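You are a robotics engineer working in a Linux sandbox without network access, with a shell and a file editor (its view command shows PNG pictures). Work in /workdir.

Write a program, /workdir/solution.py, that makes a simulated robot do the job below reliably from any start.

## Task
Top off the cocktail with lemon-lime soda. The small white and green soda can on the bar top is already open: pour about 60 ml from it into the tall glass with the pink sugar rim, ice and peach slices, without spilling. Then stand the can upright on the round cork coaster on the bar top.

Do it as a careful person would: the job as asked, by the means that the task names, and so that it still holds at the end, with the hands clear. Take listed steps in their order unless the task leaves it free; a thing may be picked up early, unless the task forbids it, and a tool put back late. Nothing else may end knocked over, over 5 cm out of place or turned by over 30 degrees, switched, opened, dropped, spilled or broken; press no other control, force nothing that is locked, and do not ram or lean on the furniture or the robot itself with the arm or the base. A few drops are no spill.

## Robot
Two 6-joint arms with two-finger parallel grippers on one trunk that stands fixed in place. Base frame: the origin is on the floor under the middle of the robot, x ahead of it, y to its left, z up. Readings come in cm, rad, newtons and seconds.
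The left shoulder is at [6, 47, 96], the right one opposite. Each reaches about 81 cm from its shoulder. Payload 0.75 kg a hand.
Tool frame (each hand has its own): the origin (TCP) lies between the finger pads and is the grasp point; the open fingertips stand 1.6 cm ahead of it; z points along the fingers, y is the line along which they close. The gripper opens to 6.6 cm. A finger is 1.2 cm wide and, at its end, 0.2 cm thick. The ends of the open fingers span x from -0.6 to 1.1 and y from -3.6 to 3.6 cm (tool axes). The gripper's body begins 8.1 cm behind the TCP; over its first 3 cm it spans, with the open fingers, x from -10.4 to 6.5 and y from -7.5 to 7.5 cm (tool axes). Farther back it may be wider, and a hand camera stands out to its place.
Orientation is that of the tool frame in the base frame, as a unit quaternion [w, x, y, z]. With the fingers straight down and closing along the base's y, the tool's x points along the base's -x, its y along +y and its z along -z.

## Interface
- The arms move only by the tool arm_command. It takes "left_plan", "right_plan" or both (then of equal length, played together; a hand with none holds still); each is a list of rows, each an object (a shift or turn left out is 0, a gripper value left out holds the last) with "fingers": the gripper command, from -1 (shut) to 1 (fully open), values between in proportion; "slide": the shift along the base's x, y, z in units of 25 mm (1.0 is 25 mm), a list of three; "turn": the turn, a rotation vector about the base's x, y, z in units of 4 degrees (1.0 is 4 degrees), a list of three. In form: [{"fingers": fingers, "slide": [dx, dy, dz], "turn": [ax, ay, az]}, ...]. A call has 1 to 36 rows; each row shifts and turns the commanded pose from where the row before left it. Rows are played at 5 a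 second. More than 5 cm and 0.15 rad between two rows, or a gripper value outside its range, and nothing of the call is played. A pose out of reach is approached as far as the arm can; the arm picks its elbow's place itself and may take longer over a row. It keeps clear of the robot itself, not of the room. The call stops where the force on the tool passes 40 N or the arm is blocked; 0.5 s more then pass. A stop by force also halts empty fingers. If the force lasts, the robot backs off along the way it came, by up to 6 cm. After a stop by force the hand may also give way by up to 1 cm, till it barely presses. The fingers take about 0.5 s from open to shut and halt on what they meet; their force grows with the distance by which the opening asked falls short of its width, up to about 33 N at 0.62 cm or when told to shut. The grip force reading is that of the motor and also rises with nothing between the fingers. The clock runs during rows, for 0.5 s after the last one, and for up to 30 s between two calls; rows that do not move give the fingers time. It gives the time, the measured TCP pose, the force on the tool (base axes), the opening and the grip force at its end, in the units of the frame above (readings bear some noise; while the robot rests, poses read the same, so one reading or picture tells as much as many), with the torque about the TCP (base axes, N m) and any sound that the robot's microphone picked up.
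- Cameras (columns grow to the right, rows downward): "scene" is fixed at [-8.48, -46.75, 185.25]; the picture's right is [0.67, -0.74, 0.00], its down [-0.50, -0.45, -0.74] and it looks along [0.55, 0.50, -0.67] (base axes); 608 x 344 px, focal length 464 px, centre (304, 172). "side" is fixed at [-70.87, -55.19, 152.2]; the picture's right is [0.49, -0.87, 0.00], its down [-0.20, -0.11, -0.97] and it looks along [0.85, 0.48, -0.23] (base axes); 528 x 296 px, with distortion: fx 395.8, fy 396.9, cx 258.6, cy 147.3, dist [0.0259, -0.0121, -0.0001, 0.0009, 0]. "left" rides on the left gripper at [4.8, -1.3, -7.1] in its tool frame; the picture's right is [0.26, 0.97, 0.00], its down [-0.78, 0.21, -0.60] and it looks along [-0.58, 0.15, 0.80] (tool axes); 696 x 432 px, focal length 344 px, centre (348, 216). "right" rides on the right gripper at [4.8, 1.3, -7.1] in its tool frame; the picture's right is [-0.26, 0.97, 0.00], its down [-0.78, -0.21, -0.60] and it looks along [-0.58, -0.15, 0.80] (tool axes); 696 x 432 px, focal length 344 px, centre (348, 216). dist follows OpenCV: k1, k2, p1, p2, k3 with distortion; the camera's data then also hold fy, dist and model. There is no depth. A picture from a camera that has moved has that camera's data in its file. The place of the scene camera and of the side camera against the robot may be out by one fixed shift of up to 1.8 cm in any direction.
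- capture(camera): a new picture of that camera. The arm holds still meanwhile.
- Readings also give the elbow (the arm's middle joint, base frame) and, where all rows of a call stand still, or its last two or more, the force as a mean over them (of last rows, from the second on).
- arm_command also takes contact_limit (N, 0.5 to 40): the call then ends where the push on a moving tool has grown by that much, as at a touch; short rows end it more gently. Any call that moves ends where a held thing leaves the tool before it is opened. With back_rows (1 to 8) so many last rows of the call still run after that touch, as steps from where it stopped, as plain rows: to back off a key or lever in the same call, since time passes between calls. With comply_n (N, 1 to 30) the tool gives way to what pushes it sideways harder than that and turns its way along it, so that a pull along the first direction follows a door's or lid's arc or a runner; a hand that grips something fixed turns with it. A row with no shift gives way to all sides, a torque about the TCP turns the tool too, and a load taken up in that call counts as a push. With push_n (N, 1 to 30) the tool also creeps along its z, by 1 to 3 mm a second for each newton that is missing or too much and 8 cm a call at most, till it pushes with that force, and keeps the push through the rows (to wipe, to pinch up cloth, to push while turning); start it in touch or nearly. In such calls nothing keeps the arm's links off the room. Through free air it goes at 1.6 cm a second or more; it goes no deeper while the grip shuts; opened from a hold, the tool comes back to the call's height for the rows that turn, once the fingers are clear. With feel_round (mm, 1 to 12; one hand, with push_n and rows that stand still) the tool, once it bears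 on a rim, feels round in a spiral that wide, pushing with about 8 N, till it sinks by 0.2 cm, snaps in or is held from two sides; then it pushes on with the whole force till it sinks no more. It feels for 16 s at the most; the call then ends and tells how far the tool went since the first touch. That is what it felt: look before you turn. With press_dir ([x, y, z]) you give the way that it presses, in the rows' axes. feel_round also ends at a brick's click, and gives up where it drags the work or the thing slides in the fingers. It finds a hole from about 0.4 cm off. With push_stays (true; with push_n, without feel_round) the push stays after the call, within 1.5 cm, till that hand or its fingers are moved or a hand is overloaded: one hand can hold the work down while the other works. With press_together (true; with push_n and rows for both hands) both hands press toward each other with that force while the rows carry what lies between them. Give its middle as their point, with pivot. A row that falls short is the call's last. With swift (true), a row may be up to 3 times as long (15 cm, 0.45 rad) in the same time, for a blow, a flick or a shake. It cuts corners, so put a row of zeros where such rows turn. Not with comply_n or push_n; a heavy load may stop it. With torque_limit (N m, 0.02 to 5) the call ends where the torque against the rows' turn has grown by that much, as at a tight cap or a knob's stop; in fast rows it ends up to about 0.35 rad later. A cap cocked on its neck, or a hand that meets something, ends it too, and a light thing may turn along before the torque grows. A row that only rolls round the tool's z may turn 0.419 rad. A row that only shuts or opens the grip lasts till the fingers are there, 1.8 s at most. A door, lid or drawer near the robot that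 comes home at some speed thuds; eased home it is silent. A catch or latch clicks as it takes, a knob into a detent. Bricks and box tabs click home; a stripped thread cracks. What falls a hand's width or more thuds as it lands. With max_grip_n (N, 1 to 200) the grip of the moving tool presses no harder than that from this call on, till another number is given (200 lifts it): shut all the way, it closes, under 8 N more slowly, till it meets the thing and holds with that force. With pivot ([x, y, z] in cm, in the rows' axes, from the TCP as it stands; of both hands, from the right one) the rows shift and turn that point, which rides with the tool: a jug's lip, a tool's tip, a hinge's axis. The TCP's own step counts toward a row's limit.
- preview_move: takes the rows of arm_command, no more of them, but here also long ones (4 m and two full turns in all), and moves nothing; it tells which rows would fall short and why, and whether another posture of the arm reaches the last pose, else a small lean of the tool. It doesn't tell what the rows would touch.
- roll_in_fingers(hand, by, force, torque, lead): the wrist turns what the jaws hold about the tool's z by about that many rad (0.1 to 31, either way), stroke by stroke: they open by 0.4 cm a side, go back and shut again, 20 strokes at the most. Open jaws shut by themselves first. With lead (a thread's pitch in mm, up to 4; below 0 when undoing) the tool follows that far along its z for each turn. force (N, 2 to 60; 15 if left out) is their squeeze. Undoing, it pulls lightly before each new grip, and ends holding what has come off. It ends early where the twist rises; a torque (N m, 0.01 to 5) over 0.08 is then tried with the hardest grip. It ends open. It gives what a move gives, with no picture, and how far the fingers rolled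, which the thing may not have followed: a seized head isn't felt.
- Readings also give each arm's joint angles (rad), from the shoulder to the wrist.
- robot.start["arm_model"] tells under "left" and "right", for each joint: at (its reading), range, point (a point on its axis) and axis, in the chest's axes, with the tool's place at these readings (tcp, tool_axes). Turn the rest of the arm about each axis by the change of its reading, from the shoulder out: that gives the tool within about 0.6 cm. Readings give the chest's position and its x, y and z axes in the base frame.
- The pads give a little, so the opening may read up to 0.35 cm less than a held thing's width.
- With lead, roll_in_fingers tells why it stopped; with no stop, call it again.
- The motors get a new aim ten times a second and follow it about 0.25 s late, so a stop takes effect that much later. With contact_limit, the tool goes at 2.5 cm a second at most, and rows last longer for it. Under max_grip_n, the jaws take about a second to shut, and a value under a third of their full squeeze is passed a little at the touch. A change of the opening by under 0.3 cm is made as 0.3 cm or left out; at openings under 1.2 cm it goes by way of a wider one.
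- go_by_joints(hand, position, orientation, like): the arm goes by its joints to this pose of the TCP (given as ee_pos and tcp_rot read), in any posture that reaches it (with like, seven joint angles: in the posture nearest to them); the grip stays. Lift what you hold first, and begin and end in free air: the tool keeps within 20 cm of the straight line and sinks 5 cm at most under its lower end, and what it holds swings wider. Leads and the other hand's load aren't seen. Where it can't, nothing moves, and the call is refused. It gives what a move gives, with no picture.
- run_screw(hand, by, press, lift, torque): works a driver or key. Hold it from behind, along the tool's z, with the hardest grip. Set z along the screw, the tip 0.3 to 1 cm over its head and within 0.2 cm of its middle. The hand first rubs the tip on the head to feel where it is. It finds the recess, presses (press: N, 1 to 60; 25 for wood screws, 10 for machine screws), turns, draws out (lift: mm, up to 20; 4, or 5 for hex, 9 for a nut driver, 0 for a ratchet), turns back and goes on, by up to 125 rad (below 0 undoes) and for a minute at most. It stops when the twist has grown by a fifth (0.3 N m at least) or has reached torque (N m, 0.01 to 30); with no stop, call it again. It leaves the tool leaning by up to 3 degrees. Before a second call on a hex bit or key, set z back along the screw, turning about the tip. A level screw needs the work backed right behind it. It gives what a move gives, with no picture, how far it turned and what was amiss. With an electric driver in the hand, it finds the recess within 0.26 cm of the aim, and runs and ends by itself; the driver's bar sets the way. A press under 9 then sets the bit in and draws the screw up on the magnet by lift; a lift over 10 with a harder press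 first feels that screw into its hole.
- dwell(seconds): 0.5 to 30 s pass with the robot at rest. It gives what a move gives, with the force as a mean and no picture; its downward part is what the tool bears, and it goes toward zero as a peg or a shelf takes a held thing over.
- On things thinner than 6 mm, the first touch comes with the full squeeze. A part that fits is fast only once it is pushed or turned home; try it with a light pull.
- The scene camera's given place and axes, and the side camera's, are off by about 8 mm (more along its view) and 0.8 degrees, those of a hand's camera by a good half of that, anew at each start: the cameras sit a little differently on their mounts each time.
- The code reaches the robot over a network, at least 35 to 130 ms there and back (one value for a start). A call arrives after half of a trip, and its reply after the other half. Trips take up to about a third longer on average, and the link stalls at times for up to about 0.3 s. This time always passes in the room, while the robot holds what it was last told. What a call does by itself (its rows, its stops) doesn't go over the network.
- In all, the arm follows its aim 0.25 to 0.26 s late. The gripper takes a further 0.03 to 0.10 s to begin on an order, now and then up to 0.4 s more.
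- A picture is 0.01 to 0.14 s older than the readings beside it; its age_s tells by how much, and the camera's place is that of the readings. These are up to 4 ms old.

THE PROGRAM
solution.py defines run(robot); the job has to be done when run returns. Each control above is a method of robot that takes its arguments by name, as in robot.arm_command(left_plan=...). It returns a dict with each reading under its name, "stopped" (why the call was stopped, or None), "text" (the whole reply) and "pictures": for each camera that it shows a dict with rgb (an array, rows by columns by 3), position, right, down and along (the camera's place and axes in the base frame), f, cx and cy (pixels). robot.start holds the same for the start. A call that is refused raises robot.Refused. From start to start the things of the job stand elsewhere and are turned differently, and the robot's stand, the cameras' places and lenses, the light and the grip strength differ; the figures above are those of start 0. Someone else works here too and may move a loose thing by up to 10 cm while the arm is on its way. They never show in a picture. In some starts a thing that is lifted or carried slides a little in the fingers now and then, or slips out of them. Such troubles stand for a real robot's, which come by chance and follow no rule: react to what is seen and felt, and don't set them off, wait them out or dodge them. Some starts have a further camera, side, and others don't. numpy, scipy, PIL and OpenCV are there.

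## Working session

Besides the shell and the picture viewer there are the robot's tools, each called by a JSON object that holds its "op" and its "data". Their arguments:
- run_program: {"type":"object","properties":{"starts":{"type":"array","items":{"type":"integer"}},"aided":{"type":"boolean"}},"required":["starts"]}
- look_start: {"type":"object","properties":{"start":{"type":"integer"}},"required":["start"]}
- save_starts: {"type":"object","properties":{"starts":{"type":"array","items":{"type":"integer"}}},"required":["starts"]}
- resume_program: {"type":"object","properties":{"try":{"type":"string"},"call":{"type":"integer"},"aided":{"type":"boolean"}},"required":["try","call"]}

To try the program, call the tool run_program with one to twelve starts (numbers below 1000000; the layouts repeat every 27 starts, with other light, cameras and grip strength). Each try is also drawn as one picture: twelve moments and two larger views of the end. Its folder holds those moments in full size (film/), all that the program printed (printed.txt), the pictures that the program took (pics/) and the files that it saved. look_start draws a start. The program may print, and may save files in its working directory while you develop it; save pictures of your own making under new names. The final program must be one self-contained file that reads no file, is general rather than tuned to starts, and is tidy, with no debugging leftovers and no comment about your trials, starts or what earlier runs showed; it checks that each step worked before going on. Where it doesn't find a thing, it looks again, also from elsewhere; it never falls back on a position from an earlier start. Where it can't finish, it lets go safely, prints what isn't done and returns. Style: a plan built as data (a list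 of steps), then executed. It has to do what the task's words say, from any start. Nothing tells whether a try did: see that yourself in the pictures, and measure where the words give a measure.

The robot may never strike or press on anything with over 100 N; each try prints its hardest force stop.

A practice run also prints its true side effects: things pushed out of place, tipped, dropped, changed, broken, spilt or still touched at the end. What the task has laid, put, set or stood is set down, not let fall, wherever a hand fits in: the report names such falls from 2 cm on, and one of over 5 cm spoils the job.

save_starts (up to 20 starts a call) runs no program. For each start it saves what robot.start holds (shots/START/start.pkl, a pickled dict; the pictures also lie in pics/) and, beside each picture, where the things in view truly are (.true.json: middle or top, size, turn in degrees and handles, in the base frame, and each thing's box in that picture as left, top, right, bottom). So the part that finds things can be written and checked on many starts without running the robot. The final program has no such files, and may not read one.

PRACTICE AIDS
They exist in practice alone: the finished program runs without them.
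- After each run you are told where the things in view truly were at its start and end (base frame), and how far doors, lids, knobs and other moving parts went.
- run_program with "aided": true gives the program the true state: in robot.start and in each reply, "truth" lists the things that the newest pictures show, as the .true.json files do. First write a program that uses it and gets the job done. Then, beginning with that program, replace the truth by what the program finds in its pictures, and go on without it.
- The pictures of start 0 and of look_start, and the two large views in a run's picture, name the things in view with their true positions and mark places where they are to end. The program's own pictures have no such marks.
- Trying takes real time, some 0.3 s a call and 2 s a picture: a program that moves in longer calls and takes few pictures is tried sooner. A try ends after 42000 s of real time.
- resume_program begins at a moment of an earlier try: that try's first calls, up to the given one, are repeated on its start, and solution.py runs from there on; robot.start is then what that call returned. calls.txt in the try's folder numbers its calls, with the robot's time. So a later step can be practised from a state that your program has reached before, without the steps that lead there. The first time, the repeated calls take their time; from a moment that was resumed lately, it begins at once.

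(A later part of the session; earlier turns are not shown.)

{"op": "run_program", "data": {"starts": [7,3,4,9,10,26], "aided": true}}

```text
start 7: the program ran to its end; ended at 285 s after 176 calls; force stops 0; side effects: none; picture: runs/023_start7/film.png
truly, at the start (base frame, cm): lemon-lime soda can middle [43.1, -13.2, 99.4], turned -158.0 degrees; sugar-rimmed glass middle [62.4, -21.6, 105.8], turned 45.0 degrees; coaster middle [62.4, 1.1, 94.8], turned -131.0 degrees; pour spout middle [38.3, -47.9, 124.6], turned 69.0 degrees; peach vodka bottle middle [38.3, -47.9, 108.8], turned 69.0 degrees; pour spout middle [34.6, -58.7, 125.2], turned 69.0 degrees; peach schnapps bottle middle [34.6, -58.7, 109.1], turned 69.0 degrees; twist-off cap middle [50.2, -58.0, 117.1], turned 75.0 degrees; peach bellini bottle middle [50.2, -58.0, 105.8], turned 75.0 degrees; peach bowl middle [24.7, -70.0, 97.3], turned 45.0 degrees; peach slice middle [26.3, -71.6, 95.8], turned 45.0 degrees; nectarine middle [44.9, -68.9, 97.4], turned 65.0 degrees; ice cube middle [62.8, -20.2, 116.6], turned 52.0 degrees
truly, at the end (base frame, cm): lemon-lime soda can middle [61.5, 1.1, 100.0], turned 106.0 degrees; sugar-rimmed glass middle [62.4, -21.6, 105.8], turned 45.0 degrees; coaster middle [62.3, 1.1, 94.8], turned -131.0 degrees; pour spout middle [38.3, -47.9, 124.6], turned 69.0 degrees; peach vodka bottle middle [38.3, -47.9, 108.8], turned 69.0 degrees; pour spout middle [34.6, -58.7, 125.2], turned 69.0 degrees; peach schnapps bottle middle [34.6, -58.7, 109.1], turned 69.0 degrees; twist-off cap middle [50.2, -58.0, 117.1], turned 75.0 degrees; ice cube middle [62.8, -20.2, 116.6], turned 52.0 degrees; peach bellini bottle middle [50.2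, -58.0, 105.8], turned 75.0 degrees; peach bowl middle [24.7, -70.0, 97.3], turned 45.0 degrees
truly, parts that move: ring pull turns from 0 (shut) to 85 (open) degrees: -0 at the start, -0 to -0 on the way, -0 at the end; scored flap turns from 0 (shut) to 80 (open) degrees: 80 at the start, 80 to 80 on the way, 80 at the end
About 59 ml of soda are in the glass.
calls 176 clock 284.8

start 3: the program ran to its end; ended at 242 s after 148 calls; force stops 0; side effects: none; picture: runs/023_start3/film.png
truly, at the start (base frame, cm): lemon-lime soda can middle [33.4, -6.0, 99.4], turned -24.0 degrees; sugar-rimmed glass middle [54.4, 13.8, 105.8], turned 90.0 degrees; coaster middle [41.6, 26.3, 94.8], turned 66.0 degrees; pour spout middle [61.0, -32.0, 125.2], turned 114.0 degrees; peach slice middle [59.8, -47.0, 95.8], turned -90.0 degrees; peach schnapps bottle middle [61.0, -32.0, 109.1], turned 114.0 degrees; ice cube middle [63.5, 51.0, 101.2], turned 84.0 degrees; pour spout middle [56.0, -21.8, 124.6], turned 114.0 degrees; peach bowl middle [62.0, -47.0, 97.3], turned 90.0 degrees; peach vodka bottle middle [56.0, -21.8, 108.8], turned 114.0 degrees; ice bucket middle [63.5, 56.0, 100.5], turned 90.0 degrees; ice cube middle [64.0, 57.4, 100.6], turned 156.0 degrees; peach slice middle [64.2, -47.0, 95.8], turned 90.0 degrees; ice cube middle [53.7, 15.1, 116.6], turned 97.0 degrees; paper straw middle [57.8, 73.8, 105.3], turned -132.0 degrees; ice cube middle [67.2, 50.6, 101.5], turned 123.0 degrees
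truly, at the end (base frame, cm): lemon-lime soda can middle [41.3, 26.1, 100.0], turned -84.0 degrees; sugar-rimmed glass middle [54.4, 13.8, 105.8], turned 90.0 degrees; coaster middle [41.6, 26.3, 94.8], turned 66.0 degrees; pour spout middle [56.0, -21.8, 124.6], turned 114.0 degrees; ice cube middle [53.7, 15.1, 116.5], turned 97.0 degrees; peach vodka bottle middle [56.0, -21.8, 108.8], turned 114.0 degrees; ice cube middle [55.4, 15.3, 113.8], turned 85.0 degrees; pour spout middle [61.0, -32.0, 125.2], turned 114.0 degrees; peach schnapps bottle middle [61.0, -32.0, 109.1], turned 114.0 degrees
truly, parts that move: ring pull turns from 0 (shut) to 85 (open) degrees: -0 at the start, -0 to -0 on the way, -0 at the end
About 60 ml of soda are in the glass.
calls 148 clock 242.0

start 4: the program ran to its end; ended at 248 s after 153 calls; force stops 0; side effects: none; picture: runs/023_start4/film.png
truly, at the start (base frame, cm): lemon-lime soda can middle [36.8, -28.8, 99.4], turned -70.0 degrees; sugar-rimmed glass middle [54.4, -26.2, 105.8], turned 90.0 degrees; coaster middle [42.2, -5.1, 94.8], turned -150.0 degrees; ring pull middle [36.5, -28.0, 104.2], turned to -0.0 degrees (shut 0.0, open 85.0); paper straw middle [57.3, 37.1, 105.3], turned 154.0 degrees; paper straw middle [57.0, 36.3, 105.3], turned 166.0 degrees; pour spout middle [56.0, -61.8, 124.6], turned 114.0 degrees; paper straw middle [57.8, 37.9, 105.3], turned 143.0 degrees; paper straw middle [57.2, 34.9, 105.3], turned -165.0 degrees; ice cube middle [55.1, -27.6, 113.9], turned 88.0 degrees; peach vodka bottle middle [56.0, -61.8, 108.8], turned 114.0 degrees; ice cube middle [53.7, -24.9, 116.6], turned 97.0 degrees; paper straw middle [59.8, 38.9, 105.3], turned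 96.0 degrees; paper straw middle [57.8, 33.8, 105.3], turned -132.0 degrees; pint glass middle [60.1, 35.9, 102.0], turned 90.0 degrees; paper straw middle [61.8, 33.4, 105.3], turned -46.0 degrees
truly, at the end (base frame, cm): lemon-lime soda can middle [41.8, -4.8, 100.0], turned 101.0 degrees; sugar-rimmed glass middle [54.4, -26.2, 105.8], turned 90.0 degrees; coaster middle [42.2, -5.1, 94.8], turned -150.0 degrees; ice cube middle [53.7, -24.9, 116.5], turned 97.0 degrees; ice cube middle [55.1, -27.6, 113.8], turned 88.0 degrees; ring pull middle [42.0, -5.6, 104.8], turned to -0.0 degrees (shut 0.0, open 85.0); paper straw middle [57.2, 34.9, 105.3], turned -165.0 degrees; paper straw middle [57.0, 36.3, 105.3], turned 166.0 degrees; paper straw middle [57.8, 33.8, 105.3], turned -132.0 degrees; paper straw middle [57.3, 37.1, 105.3], turned 154.0 degrees; paper straw middle [58.5, 38.5, 105.3], turned 130.0 degrees; paper straw middle [59.8, 38.9, 105.3], turned 96.0 degrees; paper straw middle [61.8, 33.4, 105.3], turned -46.0 degrees; pint glass middle [60.1, 35.9, 102.0], turned 90.0 degrees; paper straw middle [62.5, 34.0, 105.3], turned -35.0 degrees; ice cube middle [60.4, 16.7, 99.4], turned -135.0 degrees
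truly, parts that move: ring pull turns from 0 (shut) to 85 (open) degrees: -0 at the start, -0 to -0 on the way, -0 at the end
About 59 ml of soda are in the glass.
calls 153 clock 247.6

start 9: the program ran to its end; ended at 173 s after 110 calls; force stops 0; side effects: none; picture: runs/023_start9/film.png
truly, at the start (base frame, cm): lemon-lime soda can middle [42.5, -20.3, 99.4], turned 89.0 degrees; sugar-rimmed glass middle [54.4, -11.2, 105.8], turned 90.0 degrees; coaster middle [40.3, -6.0, 94.8], turned -38.0 degrees; pour spout middle [56.0, -46.8, 124.6], turned 114.0 degrees; peach vodka bottle middle [56.0, -46.8, 108.8], turned 114.0 degrees; paper straw middle [57.2, 49.9, 105.3], turned -165.0 degrees; paper straw middle [57.0, 51.3, 105.3], turned 166.0 degrees; paper straw middle [57.3, 52.1, 105.3], turned 154.0 degrees; paper straw middle [57.8, 48.8, 105.3], turned -132.0 degrees; paper straw middle [57.8, 52.9, 105.3], turned 143.0 degrees; paper straw middle [58.5, 53.5, 105.3], turned 130.0 degrees; paper straw middle [59.8, 53.9, 105.3], turned 96.0 degrees; paper straw middle [61.8, 48.4, 105.3], turned -46.0 degrees; pour spout middle [61.0, -57.0, 125.2], turned 114.0 degrees; pint glass middle [60.1, 50.9, 102.0], turned 90.0 degrees; paper straw middle [62.5, 49.0, 105.3], turned -35.0 degrees
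truly, at the end (base frame, cm): lemon-lime soda can middle [40.0, -5.7, 100.0], turned 105.0 degrees; sugar-rimmed glass middle [54.4, -11.2, 105.8], turned 90.0 degrees; coaster middle [40.3, -6.0, 94.8], turned -38.0 degrees; ring pull middle [40.3, -6.5, 104.8], turned to -0.0 degrees (shut 0.0, open 85.0); ice cube middle [53.7, -9.9, 116.6], turned 97.0 degrees; pour spout middle [56.0, -46.8, 124.6], turned 114.0 degrees; peach vodka bottle middle [56.0, -46.8, 108.8], turned 114.0 degrees; ice cube middle [58.5, 26.6, 100.1], turned 48.0 degrees; ice cube middle [60.4, 31.7, 99.4], turned -135.0 degrees; ice cube middle [61.1, 25.3, 99.2], turned 108.0 degrees; paper straw middle [57.8, 48.8, 105.3], turned -132.0 degrees; paper straw middle [57.2, 49.9, 105.3], turned -165.0 degrees; ice cube middle [61.4, 28.7, 99.3], turned 106.0 degrees
truly, parts that move: ring pull turns from 0 (shut) to 85 (open) degrees: -0 at the start, -0 to -0 on the way, -0 at the end
About 61 ml of soda are in the glass.
calls 110 clock 173.4

start 10: the program ran to its end; ended at 295 s after 172 calls; force stops 0; side effects: none; picture: runs/023_start10/film.png
truly, at the start (base frame, cm): lemon-lime soda can middle [31.4, -21.7, 99.4], turned -96.0 degrees; sugar-rimmed glass middle [54.4, -16.2, 105.8], turned 90.0 degrees; coaster middle [35.8, 5.9, 94.8], turned 165.0 degrees; pour spout middle [56.0, -51.8, 124.6], turned 114.0 degrees; peach vodka bottle middle [56.0, -51.8, 108.8], turned 114.0 degrees; paper straw middle [57.0, 46.3, 105.3], turned 166.0 degrees; paper straw middle [57.3, 47.1, 105.3], turned 154.0 degrees; paper straw middle [57.2, 44.9, 105.3], turned -165.0 degrees; paper straw middle [57.8, 43.8, 105.3], turned -132.0 degrees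; pint glass middle [60.1, 45.9, 102.0], turned 90.0 degrees; paper straw middle [61.8, 43.4, 105.3], turned -46.0 degrees; paper straw middle [62.5, 44.0, 105.3], turned -35.0 degrees; pour spout middle [61.0, -62.0, 125.2], turned 114.0 degrees; peach schnapps bottle middle [61.0, -62.0, 109.1], turned 114.0 degrees; ice cube middle [53.7, -14.9, 116.6], turned 97.0 degrees; ice cube middle [58.5, 21.6, 100.1], turned 48.0 degrees
truly, at the end (base frame, cm): lemon-lime soda can middle [35.4, 5.9, 100.0], turned 110.0 degrees; sugar-rimmed glass middle [54.4, -16.1, 105.8], turned 90.0 degrees; coaster middle [35.8, 5.9, 94.8], turned 165.0 degrees; ring pull middle [35.7, 5.1, 104.8], turned to -0.0 degrees (shut 0.0, open 85.0); ice cube middle [53.7, -14.9, 116.5], turned 97.0 degrees; pour spout middle [56.0, -51.8, 124.6], turned 114.0 degrees; peach vodka bottle middle [56.0, -51.8, 108.8], turned 114.0 degrees; paper straw middle [57.2, 44.9, 105.3], turned -165.0 degrees; ice cube middle [58.5, 21.6, 100.1], turned 48.0 degrees; paper straw middle [57.8, 43.8, 105.3], turned -132.0 degrees; paper straw middle [57.0, 46.3, 105.3], turned 166.0 degrees; paper straw middle [57.3, 47.1, 105.3], turned 154.0 degrees; ice cube middle [61.1, 20.3, 99.2], turned 108.0 degrees; paper straw middle [61.8, 43.4, 105.3], turned -46.0 degrees; ice cube middle [63.5, 21.0, 101.2], turned 84.0 degrees; pint glass middle [60.1, 45.9, 102.0], turned 90.0 degrees
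truly, parts that move: ring pull turns from 0 (shut) to 85 (open) degrees: -0 at the start, -0 to -0 on the way, -0 at the end
About 61 ml of soda are in the glass.
calls 172 clock 295.2

start 26: the program ran to its end; ended at 266 s after 157 calls; force stops 0; side effects: none; picture: runs/023_start26/film.png
truly, at the start (base frame, cm): lemon-lime soda can middle [48.2, -24.5, 99.4], turned -18.0 degrees; sugar-rimmed glass middle [54.4, -11.2, 105.8], turned 90.0 degrees; coaster middle [35.6, -3.6, 94.8], turned 134.0 degrees; pour spout middle [56.0, -46.8, 124.6], turned 114.0 degrees; peach vodka bottle middle [56.0, -46.8, 108.8], turned 114.0 degrees; paper straw middle [57.2, 49.9, 105.3], turned -165.0 degrees; paper straw middle [57.0, 51.3, 105.3], turned 166.0 degrees; paper straw middle [57.3, 52.1, 105.3], turned 154.0 degrees; paper straw middle [57.8, 48.8, 105.3], turned -132.0 degrees; paper straw middle [57.8, 52.9, 105.3], turned 143.0 degrees; paper straw middle [58.5, 53.5, 105.3], turned 130.0 degrees; ring pull middle [47.4, -24.2, 104.2], turned to -0.0 degrees (shut 0.0, open 85.0); paper straw middle [59.8, 53.9, 105.3], turned 96.0 degrees; pour spout middle [61.0, -57.0, 125.2], turned 114.0 degrees; paper straw middle [61.8, 48.4, 105.3], turned -46.0 degrees; pint glass middle [60.1, 50.9, 102.0], turned 90.0 degrees
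truly, at the end (base frame, cm): lemon-lime soda can middle [35.0, -3.0, 100.0], turned 101.0 degrees; sugar-rimmed glass middle [54.4, -11.2, 105.8], turned 90.0 degrees; coaster middle [35.6, -3.6, 94.8], turned 134.0 degrees; ring pull middle [35.2, -3.8, 104.8], turned to -0.0 degrees (shut 0.0, open 85.0); ice cube middle [55.1, -12.6, 113.8], turned 88.0 degrees; pour spout middle [56.0, -46.8, 124.6], turned 114.0 degrees; ice cube middle [53.7, -9.9, 116.5], turned 97.0 degrees; peach vodka bottle middle [56.0, -46.8, 108.8], turned 114.0 degrees; ice cube middle [55.4, -9.7, 113.8], turned 85.0 degrees; ice cube middle [57.2, 31.2, 99.5], turned 94.0 degrees; paper straw middle [57.2, 49.9, 105.3], turned -165.0 degrees; paper straw middle [57.8, 48.8, 105.3], turned -132.0 degrees; pour spout middle [61.0, -57.0, 125.2], turned 114.0 degrees
truly, parts that move: ring pull turns from 0 (shut) to 85 (open) degrees: -0 at the start, -0 to -0 on the way, -0 at the end; scored flap turns from 0 (shut) to 80 (open) degrees: 80 at the start, 80 to 80 on the way, 80 at the end
Setback: the can does not show by the glass.
About 60 ml of soda are in the glass.
calls 157 clock 265.9
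```

```bash
cd /workdir && for r in 023_start7 023_start3 023_start4; do echo "== $r"; grep "WATCH\|LEVEL\|FAILED\|touch\|CALL\|mouth\|mount" runs/$r/dev.txt | cut -c1-170; done
```

```text
== 023_start7
12    mouth -159 lead 0.18 -158.0
15    mount [ 1.   -0.23 -0.62] 0.67
34    touch sank 2.8 lag 0.20 -> 1.08 [5.6, 9.7, 16.3]
40    mouth 123 lead 0.23 118.0
43    mount [-0.   -0.01  0.  ] 0.76
61    touch sank 2.4 lag 0.17 -> 1.00 [3.2, 6.7, 14.1]
67    mouth 93 lead 0.31 94.0
70    mount [ 0.06  0.03 -0.09] 0.72
86    WATCH tilt 0 seen 1.3 true err [-1.35  0.16  0.  ] -> [-0.17  0.21  0.49] grip 5.2/1.4 F 14 elb 1.58
93    LEVEL None best 5.85 (0.36, next 0.28)
93    WATCH tilt 11 seen 0.6 true err [-0.07  0.8   0.51] -> [-0.11  0.48  0.1 ] grip 5.2/1.6 F 20 elb 1.44
96    LEVEL None best 5.75 (0.37, next 0.32)
96    WATCH tilt 22 seen 0.4 true err [-0.18  0.38  0.11] -> [ 0.06  0.27 -0.07] grip 5.2/1.6 F 23 elb 1.19
99    LEVEL None best 5.85 (0.43, next 0.32)
99    WATCH tilt 26 seen 0.2 true err [ 0.04  0.26 -0.01] -> [ 0.08  0.19 -0.02] grip 5.2/1.6 F 23 elb 1.10
102    LEVEL None best 5.75 (0.45, next 0.30)
102    WATCH tilt 29 seen 0.2 true err [0.1  0.19 0.01] -> [ 0.14  0.16 -0.05] grip 5.2/1.6 F 25 elb 1.06
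105    LEVEL None best 5.70 (0.44, next 0.33)
105    WATCH tilt 32 seen 0.6 true err [ 0.14  0.18 -0.08] -> [ 0.23 -0.09 -0.05] grip 5.2/1.6 F 26 elb 1.02
108    LEVEL None best 5.75 (0.42, next 0.25)
108    WATCH tilt 36 seen 0.1 true err [ 0.18 -0.21 -0.02] -> [ 0.22 -0.21  0.03] grip 5.2/1.6 F 20 elb 1.02
111    LEVEL None best 5.70 (0.44, next 0.28)
111    WATCH tilt 40 seen 0.0 true err [ 0.3  -0.13  0.15] -> [ 0.3  -0.14  0.17] grip 5.2/1.6 F 17 elb 1.01
114    LEVEL None best 5.75 (0.44, next 0.28)
114    WATCH tilt 43 seen 0.1 true err [ 0.26 -0.21  0.09] -> [ 0.23 -0.19  0.08] grip 5.2/1.5 F 21 elb 1.00
117    LEVEL 5.7 best 5.70 (0.48, next 0.27)
117    WATCH tilt 46 seen 0.2 true err [ 0.25 -0.14  0.1 ] -> [ 0.17 -0.06  0.07] grip 5.2/1.6 F 26 elb 1.00
120    LEVEL None best 5.70 (0.42, next 0.23)
120    WATCH tilt 50 seen 0.2 true err [ 0.19 -0.08  0.05] -> [ 0.22 -0.15  0.13] grip 5.2/1.5 F 16 elb 0.99
123    LEVEL None best 5.75 (0.43, next 0.26)
123    WATCH tilt 54 seen 0.2 true err [ 0.14 -0.12  0.16] -> [ 0.21 -0.2   0.21] grip 5.2/1.6 F 26 elb 0.99
126    LEVEL 5.7 best 5.70 (0.51, next 0.27)
126    WATCH tilt 57 seen 0.4 true err [ 0.22 -0.22  0.33] -> [ 0.16 -0.12  0.19] grip 5.2/1.7 F 19 elb 0.98
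129    LEVEL 5.8 best 5.80 (0.54, next 0.28)
129    WATCH tilt 60 seen 0.3 true err [ 0.14 -0.06  0.02] -> [ 0.18 -0.16  0.12] grip 5.2/1.6 F 15 elb 0.98
132    LEVEL 7.05 best 7.05 (0.72, next 0.33)
132    WATCH tilt 64 seen 0.5 true err [-0.   -0.25  0.21] -> [ 0.23 -0.27  0.17] grip 5.2/1.8 F 24 elb 0.97
135    LEVEL 9.05 best 9.05 (0.80, next 0.33)
135    WATCH tilt 68 seen 0.4 true err [ 0.16 -0.31  0.23] -> [ 0.34 -0.35  0.22] grip 5.2/1.8 F 26 elb 0.95
138    LEVEL 10.4 best 10.40 (0.75, next 0.29)
138    WATCH tilt 71 seen 0.2 true err [ 0.33 -0.3   0.22] -> [ 0.39 -0.35  0.19] grip 5.2/1.9 F 27 elb 0.93
141    LEVEL 11.6 best 11.60 (0.88, next 0.36)
141    WATCH tilt 74 seen 0.1 true err [ 0.35 -0.3   0.18] -> [ 0.38 -0.34  0.18] grip 5.2/1.9 F 12 elb 0.91
143    LEVEL 11.6 best 11.60 (0.86, next 0.35)
152    WATCH tilt 0 seen 0.5 true err [-0.3  0.1 -0.4] -> [-0.75  0.08 -0.09] grip 5.2/2.1 F 26 elb 0.63
158    WATCH tilt 0 seen 0.2 true err [-0.78  0.18 -0.19] -> [-0.82  0.18  0.03] grip 5.2/2.2 F 25 elb 0.63
160    WATCH tilt 0 seen 0.1 true err [-0.87  0.2  -0.1 ] -> [-0.89  0.26  0.03] grip 5.2/2.3 F 10 elb 0.64
170    touch sank 2.4 lag -0.75 -> 1.03 [20.0, 23.4, 9.0]
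== 023_start3
12    mouth -27 lead 0.28 -24.0
15    mount [0.58 0.06 0.26] 0.89
32    touch sank 2.0 lag -0.01 -> 0.83 [3.2, -4.7, 11.0]
38    mouth -111 lead 0.32 -111.0
41    mount [ 0.05  0.03 -0.02] 0.84
56    WATCH tilt 0 seen 1.1 true err [-0.52  0.25  0.03] -> [0.18 0.89 0.49] grip 5.3/1.3 F 12 elb 1.56
63    LEVEL None best 5.70 (0.36, next 0.26)
63    WATCH tilt 11 seen 0.7 true err [0.15 0.56 0.44] -> [0.69 0.66 0.26] grip 5.3/1.5 F 16 elb 1.48
66    LEVEL None best 5.75 (0.32, next 0.30)
66    WATCH tilt 22 seen 0.4 true err [0.67 0.74 0.23] -> [0.95 0.92 0.24] grip 5.3/1.4 F 20 elb 1.20
69    LEVEL None best 5.70 (0.32, next 0.23)
69    WATCH tilt 26 seen 0.2 true err [0.91 0.88 0.26] -> [0.96 0.93 0.18] grip 5.3/1.4 F 11 elb 1.10
72    LEVEL None best 5.75 (0.41, next 0.35)
72    WATCH tilt 29 seen 0.3 true err [0.98 1.02 0.19] -> [1.07 1.16 0.23] grip 5.3/1.4 F 18 elb 1.06
75    LEVEL None best 4.60 (0.37, next 0.35)
75    WATCH tilt 32 seen 0.4 true err [1.05 1.25 0.28] -> [1.03 1.06 0.2 ] grip 5.3/1.3 F 23 elb 1.04
78    LEVEL None best 5.70 (0.38, next 0.24)
78    WATCH tilt 36 seen 1.2 true err [1.02 0.98 0.12] -> [ 0.82  0.44 -0.05] grip 5.3/1.4 F 20 elb 1.03
81    LEVEL None best 5.60 (0.42, next 0.25)
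81    WATCH tilt 36 seen 0.8 true err [ 0.86  0.47 -0.13] -> [ 0.66  0.1  -0.13] grip 5.3/1.3 F 19 elb 1.02
84    LEVEL None best 5.65 (0.39, next 0.23)
84    WATCH tilt 40 seen 1.2 true err [ 0.62  0.01 -0.11] -> [ 0.21 -0.38  0.03] grip 5.3/1.4 F 17 elb 1.01
87    LEVEL None best 5.65 (0.39, next 0.25)
87    WATCH tilt 43 seen 1.3 true err [ 0.25 -0.3  -0.01] -> [-0.02 -0.85 -0.12] grip 5.3/1.3 F 14 elb 1.00
90    LEVEL None best 5.70 (0.39, next 0.27)
90    WATCH tilt 43 seen 0.8 true err [-0.07 -0.93 -0.09] -> [ 0.1  -0.58 -0.02] grip 5.3/1.4 F 22 elb 1.00
93    LEVEL None best 5.60 (0.43, next 0.24)
93    WATCH tilt 46 seen 1.3 true err [ 0.11 -0.51  0.05] -> [-0.42 -0.9  -0.02] grip 5.3/1.4 F 21 elb 0.99
96    LEVEL None best 5.65 (0.41, next 0.25)
96    WATCH tilt 46 seen 0.2 true err [-0.42 -0.89 -0.08] -> [-0.47 -0.95 -0.01] grip 5.3/1.3 F 3 elb 0.99
99    LEVEL None best 5.60 (0.43, next 0.28)
99    WATCH tilt 50 seen 0.9 true err [-0.49 -0.96  0.04] -> [-0.14 -0.67  0.02] grip 5.3/1.4 F 22 elb 1.00
102    LEVEL None best 5.65 (0.45, next 0.23)
102    WATCH tilt 54 seen 0.6 true err [-0.05 -0.64 -0.01] -> [-0.2  -0.81 -0.21] grip 5.3/1.3 F 23 elb 0.99
105    LEVEL None best 5.60 (0.42, next 0.27)
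105    WATCH tilt 57 seen 0.8 true err [-0.24 -0.88 -0.24] -> [ 0.02 -0.6  -0.07] grip 5.3/1.3 F 5 elb 0.99
108    LEVEL 5.85 best 5.85 (0.60, next 0.28)
108    WATCH tilt 60 seen 1.3 true err [-0.02 -0.58  0.03] -> [ 0.39 -0.13  0.24] grip 5.3/1.4 F 22 elb 0.98
111    LEVEL 5.95 best 5.95 (0.54, next 0.28)
111    WATCH tilt 60 seen 0.6 true err [ 0.43 -0.19  0.24] -> [ 0.18 -0.3   0.1 ] grip 5.3/1.4 F 19 elb 0.98
114    LEVEL 7.55 best 7.55 (0.51, next 0.28)
114    WATCH tilt 64 seen 0.7 true err [ 0.24 -0.2   0.11] -> [ 0.03 -0.41 -0.03] grip 5.3/1.3 F 13 elb 0.98
117    LEVEL 9.25 best 9.25 (0.85, next 0.30)
117    WATCH tilt 68 seen 0.3 true err [-0.02 -0.47 -0.04] -> [-0.05 -0.61 -0.05] grip 5.3/1.3 F 12 elb 0.98
120    LEVEL 10.8 best 10.80 (0.66, next 0.44)
120    WATCH tilt 71 seen 0.5 true err [-0.11 -0.7  -0.19] -> [-0.26 -0.88 -0.23] grip 5.3/1.4 F 21 elb 0.98
123    LEVEL 11.65 best 11.65 (0.83, next 0.38)
123    WATCH tilt 73 seen 0.8 true err [-0.31 -0.78 -0.03] -> [-0.03 -0.53  0.07] grip 5.3/1.4 F 21 elb 0.96
125    LEVEL 11.7 best 11.70 (0.82, next 0.44)
130    WATCH tilt 0 seen 0.7 true err [-0.39 -0.95 -0.46] -> [-0.11 -0.59  0.06] grip 5.3/2.0 F 14 elb 2.09
132    WATCH tilt 0 seen 0.3 true err [-0.19 -0.54 -0.11] -> [-0.13 -0.31 -0.  ] grip 5.3/2.1 F 6 elb 2.18
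134    WATCH tilt 0 seen 0.2 true err [-0.16 -0.39  0.01] -> [-0.21 -0.23  0.04] grip 5.3/2.2 F 6 elb 2.20
142    touch sank 2.4 lag 0.24 -> 1.22 [-3.6, -0.1, 13.0]
== 023_start4
12    mouth -72 lead 0.20 -70.0
15    mount [-0.27  0.29 -0.13] 0.82
30    touch sank 2.0 lag 0.36 -> 1.12 [1.1, -0.6, 13.3]
36    mouth 21 lead 0.33 26.0
39    mount [0.   0.   0.01] 0.85
52    touch sank 0.8 lag 1.42 -> 2.21 [2.6, 2.4, 25.8]
58    mouth 93 lead 0.35 94.0
61    mount [-0.   -0.    0.06] 0.89
77    WATCH tilt 0 seen 1.7 true err [ 0.78 -0.21  1.12] -> [-0.77 -0.46  0.36] grip 5.2/1.3 F 9 elb 1.60
84    LEVEL None best 5.75 (0.34, next 0.26)
84    WATCH tilt 11 seen 0.7 true err [-0.88 -0.57  0.42] -> [-0.37 -0.57  0.31] grip 5.2/1.3 F 16 elb 1.65
87    LEVEL None best 5.70 (0.33, next 0.26)
87    WATCH tilt 22 seen 0.6 true err [-0.5  -0.62  0.43] -> [-0.13 -0.39  0.24] grip 5.2/1.3 F 15 elb 1.40
90    LEVEL None best 5.65 (0.33, next 0.23)
90    WATCH tilt 26 seen 0.2 true err [-0.15 -0.42  0.23] -> [-0.12 -0.32  0.21] grip 5.2/1.3 F 19 elb 1.31
93    LEVEL None best 5.60 (0.37, next 0.32)
93    WATCH tilt 29 seen 0.3 true err [-0.09 -0.28  0.21] -> [-0.09 -0.16  0.12] grip 5.2/1.3 F 19 elb 1.28
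96    LEVEL None best 5.80 (0.29, next 0.24)
96    WATCH tilt 32 seen 0.2 true err [-0.16 -0.16  0.22] -> [-0.24 -0.16  0.23] grip 5.2/1.3 F 21 elb 1.25
99    LEVEL 5.95 best 5.95 (0.74, next 0.31)
99    WATCH tilt 36 seen 0.3 true err [-0.2  -0.28  0.16] -> [-0.1  -0.34  0.27] grip 5.2/1.4 F 14 elb 1.24
102    LEVEL 6.65 best 6.65 (0.86, next 0.30)
102    WATCH tilt 40 seen 0.2 true err [-0.11 -0.28  0.36] -> [-0.06 -0.36  0.4 ] grip 5.2/1.3 F 19 elb 1.24
105    LEVEL 7.35 best 7.35 (0.81, next 0.35)
105    WATCH tilt 43 seen 0.2 true err [-0.08 -0.41  0.3 ] -> [-0.   -0.45  0.27] grip 5.2/1.4 F 19 elb 1.23
108    LEVEL 8.4 best 8.40 (0.91, next 0.33)
108    WATCH tilt 46 seen 0.1 true err [-0.05 -0.49  0.33] -> [-0.1  -0.48  0.36] grip 5.2/1.4 F 15 elb 1.22
111    LEVEL 8.95 best 8.95 (0.79, next 0.37)
111    WATCH tilt 50 seen 0.1 true err [-0.12 -0.47  0.36] -> [-0.13 -0.45  0.38] grip 5.2/1.4 F 8 elb 1.22
114    LEVEL 9.85 best 9.85 (0.83, next 0.33)
114    WATCH tilt 54 seen 0.1 true err [-0.06 -0.46  0.48] -> [-0.06 -0.46  0.45] grip 5.2/1.3 F 21 elb 1.22
117    LEVEL 10.75 best 10.75 (0.80, next 0.39)
117    WATCH tilt 57 seen 0.3 true err [-0.12 -0.39  0.18] -> [-0.1  -0.38  0.34] grip 5.2/1.4 F 19 elb 1.21
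120    LEVEL 11.35 best 11.35 (0.88, next 0.35)
120    WATCH tilt 60 seen 0.2 true err [-0.07 -0.37  0.6 ] -> [-0.04 -0.37  0.51] grip 5.2/1.3 F 19 elb 1.20
123    LEVEL 11.6 best 11.60 (0.93, next 0.35)
123    WATCH tilt 61 seen 0.1 true err [-0.03 -0.38  0.57] -> [ 0.01 -0.38  0.54] grip 5.2/1.3 F 8 elb 1.20
125    LEVEL 11.65 best 11.65 (0.93, next 0.53)
131    WATCH tilt 0 seen 0.8 true err [ 0.01 -0.65  0.37] -> [-0.12  0.16  0.22] grip 5.2/1.7 F 18 elb 1.54
133    WATCH tilt 0 seen 0.4 true err [0.02 0.15 0.41] -> [-0.23  0.41  0.16] grip 5.2/1.7 F 7 elb 1.60
136    WATCH tilt 0 seen 0.8 true err [-0.26  0.41  0.18] -> [-0.41  0.86  0.8 ] grip 5.2/1.7 F 9 elb 1.63
147    touch sank 3.2 lag 0.21 -> 1.15 [-0.6, 2.0, 9.1]
```

```bash
cd /workdir && for r in 023_start9 023_start10 023_start26; do echo "== $r"; grep "WATCH\|LEVEL\|FAILED\|touch\|CALL\|mouth\|mount" runs/$r/dev.txt | cut -c1-170; done
```

```text
== 023_start9
12    mouth 87 lead 0.16 89.0
15    mount [ 0.17 -0.03  0.61] 0.83
31    WATCH tilt 0 seen 2.5 true err [-1.36  1.35 -1.44] -> [0.43 0.72 0.17] grip 6.9/0.7 F 16 elb 1.57
38    LEVEL 5.6 best 5.60 (0.48, next 0.27)
38    WATCH tilt 11 seen 0.9 true err [0.3  1.25 0.1 ] -> [-0.    0.6   0.15] grip 6.9/0.8 F 19 elb 1.38
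41    LEVEL 5.65 best 5.65 (0.49, next 0.23)
41    WATCH tilt 22 seen 0.6 true err [-0.1   0.86  0.13] -> [-0.06  0.37  0.15] grip 6.9/0.8 F 22 elb 1.14
44    LEVEL None best 5.70 (0.38, next 0.30)
44    WATCH tilt 26 seen 0.2 true err [-0.11  0.45  0.15] -> [-0.12  0.36  0.1 ] grip 6.9/0.9 F 21 elb 1.06
47    LEVEL None best 5.70 (0.40, next 0.31)
47    WATCH tilt 29 seen 0.3 true err [-0.06  0.48  0.15] -> [0.   0.38 0.1 ] grip 6.9/0.8 F 24 elb 1.04
50    LEVEL None best 5.70 (0.36, next 0.30)
50    WATCH tilt 32 seen 0.5 true err [-0.1   0.46  0.01] -> [0.02 0.23 0.02] grip 6.9/0.9 F 21 elb 1.03
53    LEVEL None best 5.70 (0.34, next 0.26)
53    WATCH tilt 36 seen 0.3 true err [ 0.05  0.36 -0.03] -> [0.11 0.26 0.03] grip 6.9/0.9 F 20 elb 1.02
56    LEVEL None best 5.65 (0.45, next 0.22)
56    WATCH tilt 40 seen 0.1 true err [0.02 0.31 0.01] -> [0.06 0.28 0.07] grip 6.9/0.9 F 13 elb 1.01
59    LEVEL None best 5.65 (0.38, next 0.24)
59    WATCH tilt 43 seen 0.2 true err [0.13 0.34 0.  ] -> [0.09 0.26 0.08] grip 6.9/0.8 F 10 elb 1.01
62    LEVEL None best 5.65 (0.42, next 0.25)
62    WATCH tilt 46 seen 0.1 true err [-0.01  0.28  0.05] -> [-0.01  0.23  0.08] grip 6.9/0.9 F 8 elb 1.01
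65    LEVEL 6.5 best 6.50 (0.86, next 0.30)
65    WATCH tilt 50 seen 0.1 true err [-0.    0.38  0.  ] -> [-0.05  0.35  0.05] grip 6.9/0.9 F 6 elb 1.01
68    LEVEL 7.55 best 7.55 (0.68, next 0.35)
68    WATCH tilt 54 seen 0.1 true err [-0.1   0.36 -0.01] -> [-0.11  0.32  0.04] grip 6.9/0.9 F 12 elb 1.01
71    LEVEL 8.7 best 8.70 (0.88, next 0.35)
71    WATCH tilt 57 seen 0.2 true err [-0.14  0.43 -0.06] -> [-0.1   0.38  0.03] grip 6.9/1.0 F 4 elb 1.02
74    LEVEL 9.5 best 9.50 (0.67, next 0.33)
74    WATCH tilt 60 seen 0.1 true err [-0.07  0.42 -0.06] -> [-0.09  0.37 -0.  ] grip 6.9/0.9 F 10 elb 1.02
77    LEVEL 10.55 best 10.55 (0.68, next 0.32)
77    WATCH tilt 64 seen 0.2 true err [-0.17  0.49 -0.05] -> [-0.2   0.45  0.01] grip 6.9/1.0 F 8 elb 1.02
80    LEVEL 11.55 best 11.55 (0.86, next 0.31)
80    WATCH tilt 67 seen 0.1 true err [-0.16  0.47 -0.06] -> [-0.18  0.45 -0.03] grip 6.9/1.0 F 17 elb 1.02
83    LEVEL 11.75 best 11.75 (0.81, next 0.32)
83    WATCH tilt 68 seen 0.1 true err [-0.22  0.47 -0.07] -> [-0.24  0.49 -0.04] grip 6.9/1.0 F 2 elb 1.01
85    LEVEL 11.75 best 11.75 (0.83, next 0.28)
91    WATCH tilt 0 seen 0.8 true err [-0.67 -0.4   0.61] -> [-0.1  -0.03  0.18] grip 6.9/1.3 F 4 elb 1.67
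93    WATCH tilt 0 seen 0.1 true err [-0.24  0.05  0.07] -> [-0.17  0.08  0.18] grip 6.9/1.5 F 6 elb 1.75
96    WATCH tilt 0 seen 0.1 true err [-0.21  0.15  0.19] -> [-0.21  0.21  0.2 ] grip 6.9/1.5 F 6 elb 1.76
104    touch sank 2.4 lag 0.26 -> 1.00 [0.3, 2.8, 8.5]
== 023_start10
18    mouth -96 lead 0.31 -96.0
21    mount [-0.18 -0.21  0.34] 0.85
39    touch sank 2.4 lag 0.12 -> 1.02 [-0.7, 1.9, 15.7]
45    mouth 177 lead 0.34 175.0
48    mount [ 0.04  0.01 -0.02] 0.87
66    touch sank 2.4 lag 0.10 -> 1.11 [-1.4, 2.9, 17.3]
72    mouth 105 lead 0.26 99.0
75    mount [-0.03  0.01 -0.01] 0.87
92    WATCH tilt 0 seen 5.8 true err [ 4.14  3.13 -0.25] -> [-0.64 -0.14 -0.13] grip 5.4/0.9 F 21 elb 1.31
99    LEVEL None best 5.70 (0.33, next 0.24)
99    WATCH tilt 11 seen 2.2 true err [-2.15 -0.85 -0.04] -> [-0.52 -0.1   0.01] grip 5.4/0.8 F 15 elb 1.55
102    LEVEL None best 5.70 (0.34, next 0.33)
102    WATCH tilt 11 seen 0.5 true err [-0.53 -0.2   0.02] -> [-0.17 -0.06  0.  ] grip 5.4/0.8 F 17 elb 1.49
105    LEVEL None best 4.60 (0.31, next 0.30)
105    WATCH tilt 22 seen 0.2 true err [-0.17 -0.06 -0.03] -> [ 0.01 -0.02 -0.06] grip 5.4/0.8 F 19 elb 1.28
108    LEVEL 6.05 best 6.05 (0.63, next 0.34)
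108    WATCH tilt 26 seen 0.5 true err [ 0.07  0.01 -0.06] -> [-0.02  0.19 -0.18] grip 5.4/0.8 F 20 elb 1.21
111    LEVEL 6.55 best 6.55 (0.92, next 0.29)
111    WATCH tilt 29 seen 0.3 true err [-0.08  0.17 -0.18] -> [ 0.04  0.07 -0.11] grip 5.4/0.8 F 13 elb 1.20
114    LEVEL 7.1 best 7.10 (0.82, next 0.30)
114    WATCH tilt 32 seen 0.2 true err [ 0.07  0.1  -0.05] -> [ 0.09  0.   -0.05] grip 5.4/0.7 F 19 elb 1.19
117    LEVEL 7.8 best 7.80 (0.76, next 0.36)
117    WATCH tilt 36 seen 0.1 true err [ 0.07  0.05 -0.14] -> [ 0.08 -0.   -0.13] grip 5.4/0.7 F 16 elb 1.19
120    LEVEL 8.45 best 8.45 (0.92, next 0.39)
120    WATCH tilt 40 seen 0.2 true err [ 0.05 -0.13 -0.11] -> [ 0.14 -0.14 -0.08] grip 5.4/0.8 F 3 elb 1.20
123    LEVEL 8.95 best 8.95 (0.87, next 0.41)
123    WATCH tilt 43 seen 0.1 true err [ 0.19 -0.12 -0.14] -> [ 0.23 -0.15 -0.13] grip 5.4/0.8 F 6 elb 1.20
126    LEVEL 9.35 best 9.35 (0.69, next 0.42)
126    WATCH tilt 46 seen 0.1 true err [ 0.21 -0.2  -0.06] -> [ 0.23 -0.17 -0.07] grip 5.4/0.8 F 5 elb 1.21
129    LEVEL 9.85 best 9.85 (0.82, next 0.44)
129    WATCH tilt 50 seen 0.1 true err [ 0.22 -0.12 -0.1 ] -> [ 0.18 -0.13 -0.09] grip 5.4/0.8 F 5 elb 1.22
132    LEVEL 10.4 best 10.40 (0.84, next 0.27)
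132    WATCH tilt 54 seen 0.1 true err [ 0.17 -0.27 -0.08] -> [ 0.18 -0.24 -0.07] grip 5.4/0.8 F 3 elb 1.22
135    LEVEL 11.15 best 11.15 (0.82, next 0.38)
135    WATCH tilt 57 seen 0.1 true err [ 0.2  -0.27  0.02] -> [ 0.24 -0.3   0.06] grip 5.4/0.8 F 7 elb 1.23
138    LEVEL 11.3 best 11.30 (0.89, next 0.45)
138    WATCH tilt 58 seen 0.1 true err [ 0.29 -0.22 -0.01] -> [ 0.27 -0.2  -0.03] grip 5.4/0.7 F 6 elb 1.23
141    LEVEL 11.55 best 11.55 (0.95, next 0.39)
141    WATCH tilt 60 seen 0.1 true err [ 0.19 -0.25 -0.04] -> [ 0.18 -0.2   0.  ] grip 5.4/0.8 F 5 elb 1.24
144    LEVEL 11.75 best 11.75 (0.83, next 0.40)
144    WATCH tilt 60 seen 0.1 true err [ 0.24 -0.14  0.11] -> [ 0.21 -0.15  0.06] grip 5.4/0.7 F 14 elb 1.24
146    LEVEL 11.75 best 11.75 (0.87, next 0.38)
152    WATCH tilt 0 seen 1.8 true err [-2.06 -1.12 -0.03] -> [-0.48 -0.27  0.04] grip 5.4/0.9 F 18 elb 1.40
154    WATCH tilt 0 seen 0.3 true err [-0.52 -0.32 -0.1 ] -> [-0.28 -0.15  0.04] grip 5.4/1.0 F 5 elb 1.42
156    WATCH tilt 0 seen 0.1 true err [-0.25 -0.1   0.03] -> [-0.24 -0.08  0.11] grip 5.4/1.0 F 5 elb 1.43
166    touch sank 2.4 lag -0.04 -> 1.01 [0.2, 1.5, 10.1]
== 023_start26
12    mouth -15 lead 0.10 -18.0
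15    mount [ 0.17 -0.04 -0.1 ] 0.77
27    touch sank 0.8 lag 0.49 -> 1.20 [2.1, 1.0, 13.8]
33    mouth 57 lead 0.08 57.0
36    mouth 57 lead 0.17 57.0
39    mount [-0.01  0.02 -0.01] 0.81
54    WATCH tilt 0 seen 6.3 true err [-5.48  0.68 -0.08] -> [ 0.45  2.32 -1.17] grip 5.2/0.9 F 14 elb 1.65
64    LEVEL None best 10.15 (0.20, next 0.19)
64   FAILED pour the can does not show by the glass
73    WATCH tilt 0 seen 3.6 true err [ 2.56  2.44 -1.34] -> [0.48 0.06 0.36] grip 6.9/0.9 F 19 elb 1.35
80    LEVEL None best 6.00 (0.39, next 0.24)
80    WATCH tilt 11 seen 2.4 true err [1.39 1.92 0.74] -> [0.75 0.12 0.49] grip 6.9/0.8 F 19 elb 1.27
83    LEVEL None best 6.00 (0.39, next 0.33)
83    WATCH tilt 11 seen 0.4 true err [0.7  0.1  0.38] -> [ 0.71 -0.24  0.37] grip 6.9/0.8 F 17 elb 1.33
86    LEVEL None best 6.05 (0.38, next 0.30)
86    WATCH tilt 22 seen 0.5 true err [0.6  0.18 0.62] -> [0.48 0.14 0.28] grip 6.9/0.9 F 20 elb 1.15
89    LEVEL None best 6.05 (0.46, next 0.29)
89    WATCH tilt 26 seen 0.4 true err [0.49 0.26 0.33] -> [0.36 0.21 0.2 ] grip 6.9/0.9 F 21 elb 1.10
92    LEVEL 6.05 best 6.05 (0.49, next 0.31)
92    WATCH tilt 29 seen 0.7 true err [0.23 0.23 0.13] -> [ 0.09  0.45 -0.06] grip 6.9/0.9 F 16 elb 1.10
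95    LEVEL None best 6.00 (0.37, next 0.23)
95    WATCH tilt 32 seen 1.3 true err [0.06 0.58 0.05] -> [0.45 0.08 0.19] grip 6.9/1.0 F 14 elb 1.10
98    LEVEL 6.0 best 6.00 (0.51, next 0.31)
98    WATCH tilt 32 seen 0.5 true err [0.43 0.09 0.25] -> [ 0.5  -0.07  0.4 ] grip 6.9/1.0 F 18 elb 1.09
101    LEVEL None best 5.90 (0.35, next 0.32)
101    WATCH tilt 36 seen 1.3 true err [0.43 0.05 0.27] -> [-0.12  0.32  0.08] grip 6.9/1.0 F 4 elb 1.09
104    LEVEL None best 13.85 (0.37, next 0.36)
104    WATCH tilt 36 seen 1.3 true err [-0.14  0.34  0.14] -> [-0.6   0.75 -0.01] grip 6.9/1.1 F 23 elb 1.12
107    LEVEL 5.95 best 5.95 (0.49, next 0.27)
107    WATCH tilt 36 seen 1.2 true err [-0.61  0.74  0.02] -> [-0.18  0.43  0.29] grip 6.9/1.1 F 22 elb 1.14
110    LEVEL 6.0 best 6.00 (0.57, next 0.27)
110    WATCH tilt 40 seen 0.8 true err [-0.19  0.52  0.35] -> [0.12 0.28 0.46] grip 6.9/1.2 F 20 elb 1.12
113    LEVEL 6.7 best 6.70 (0.83, next 0.32)
113    WATCH tilt 43 seen 0.6 true err [-0.02  0.46  0.3 ] -> [-0.11  0.63  0.05] grip 6.9/1.2 F 11 elb 1.12
116    LEVEL 7.85 best 7.85 (0.70, next 0.35)
116    WATCH tilt 46 seen 0.3 true err [-0.17  0.72  0.09] -> [-0.32  0.72  0.04] grip 6.9/1.3 F 2 elb 1.14
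119    LEVEL 8.85 best 8.85 (0.74, next 0.34)
119    WATCH tilt 50 seen 0.6 true err [-0.32  0.82  0.01] -> [-0.61  0.76  0.03] grip 6.9/1.4 F 3 elb 1.15
122    LEVEL 9.65 best 9.65 (0.65, next 0.33)
122    WATCH tilt 54 seen 0.4 true err [-0.68  0.86 -0.  ] -> [-0.88  0.9   0.  ] grip 6.9/1.4 F 17 elb 1.18
125    LEVEL 10.45 best 10.45 (0.62, next 0.41)
125    WATCH tilt 57 seen 0.2 true err [-0.92  1.03 -0.06] -> [-1.03  1.02 -0.03] grip 6.9/1.5 F 20 elb 1.20
128    LEVEL 11.4 best 11.40 (0.80, next 0.36)
128    WATCH tilt 60 seen 0.1 true err [-1.11  1.07  0.09] -> [-1.13  1.02  0.09] grip 6.9/1.7 F 11 elb 1.20
131    LEVEL 11.6 best 11.60 (0.79, next 0.36)
131    WATCH tilt 61 seen 0.0 true err [-1.17  1.08 -0.03] -> [-1.19  1.08 -0.02] grip 6.9/1.7 F 14 elb 1.20
133    LEVEL 11.7 best 11.70 (0.74, next 0.32)
139    WATCH tilt 0 seen 1.5 true err [ 0.17 -0.43  0.76] -> [-0.5   0.51 -0.17] grip 6.9/1.6 F 5 elb 1.75
141    WATCH tilt 0 seen 0.2 true err [-0.62  0.76 -0.25] -> [-0.65  0.79 -0.01] grip 6.9/1.8 F 5 elb 1.82
143    WATCH tilt 0 seen 0.1 true err [-0.66  0.82  0.08] -> [-0.7   0.84  0.18] grip 6.9/1.9 F 4 elb 1.83
151    touch sank 2.4 lag 0.17 -> 1.12 [0.2, 0.7, 9.4]
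```

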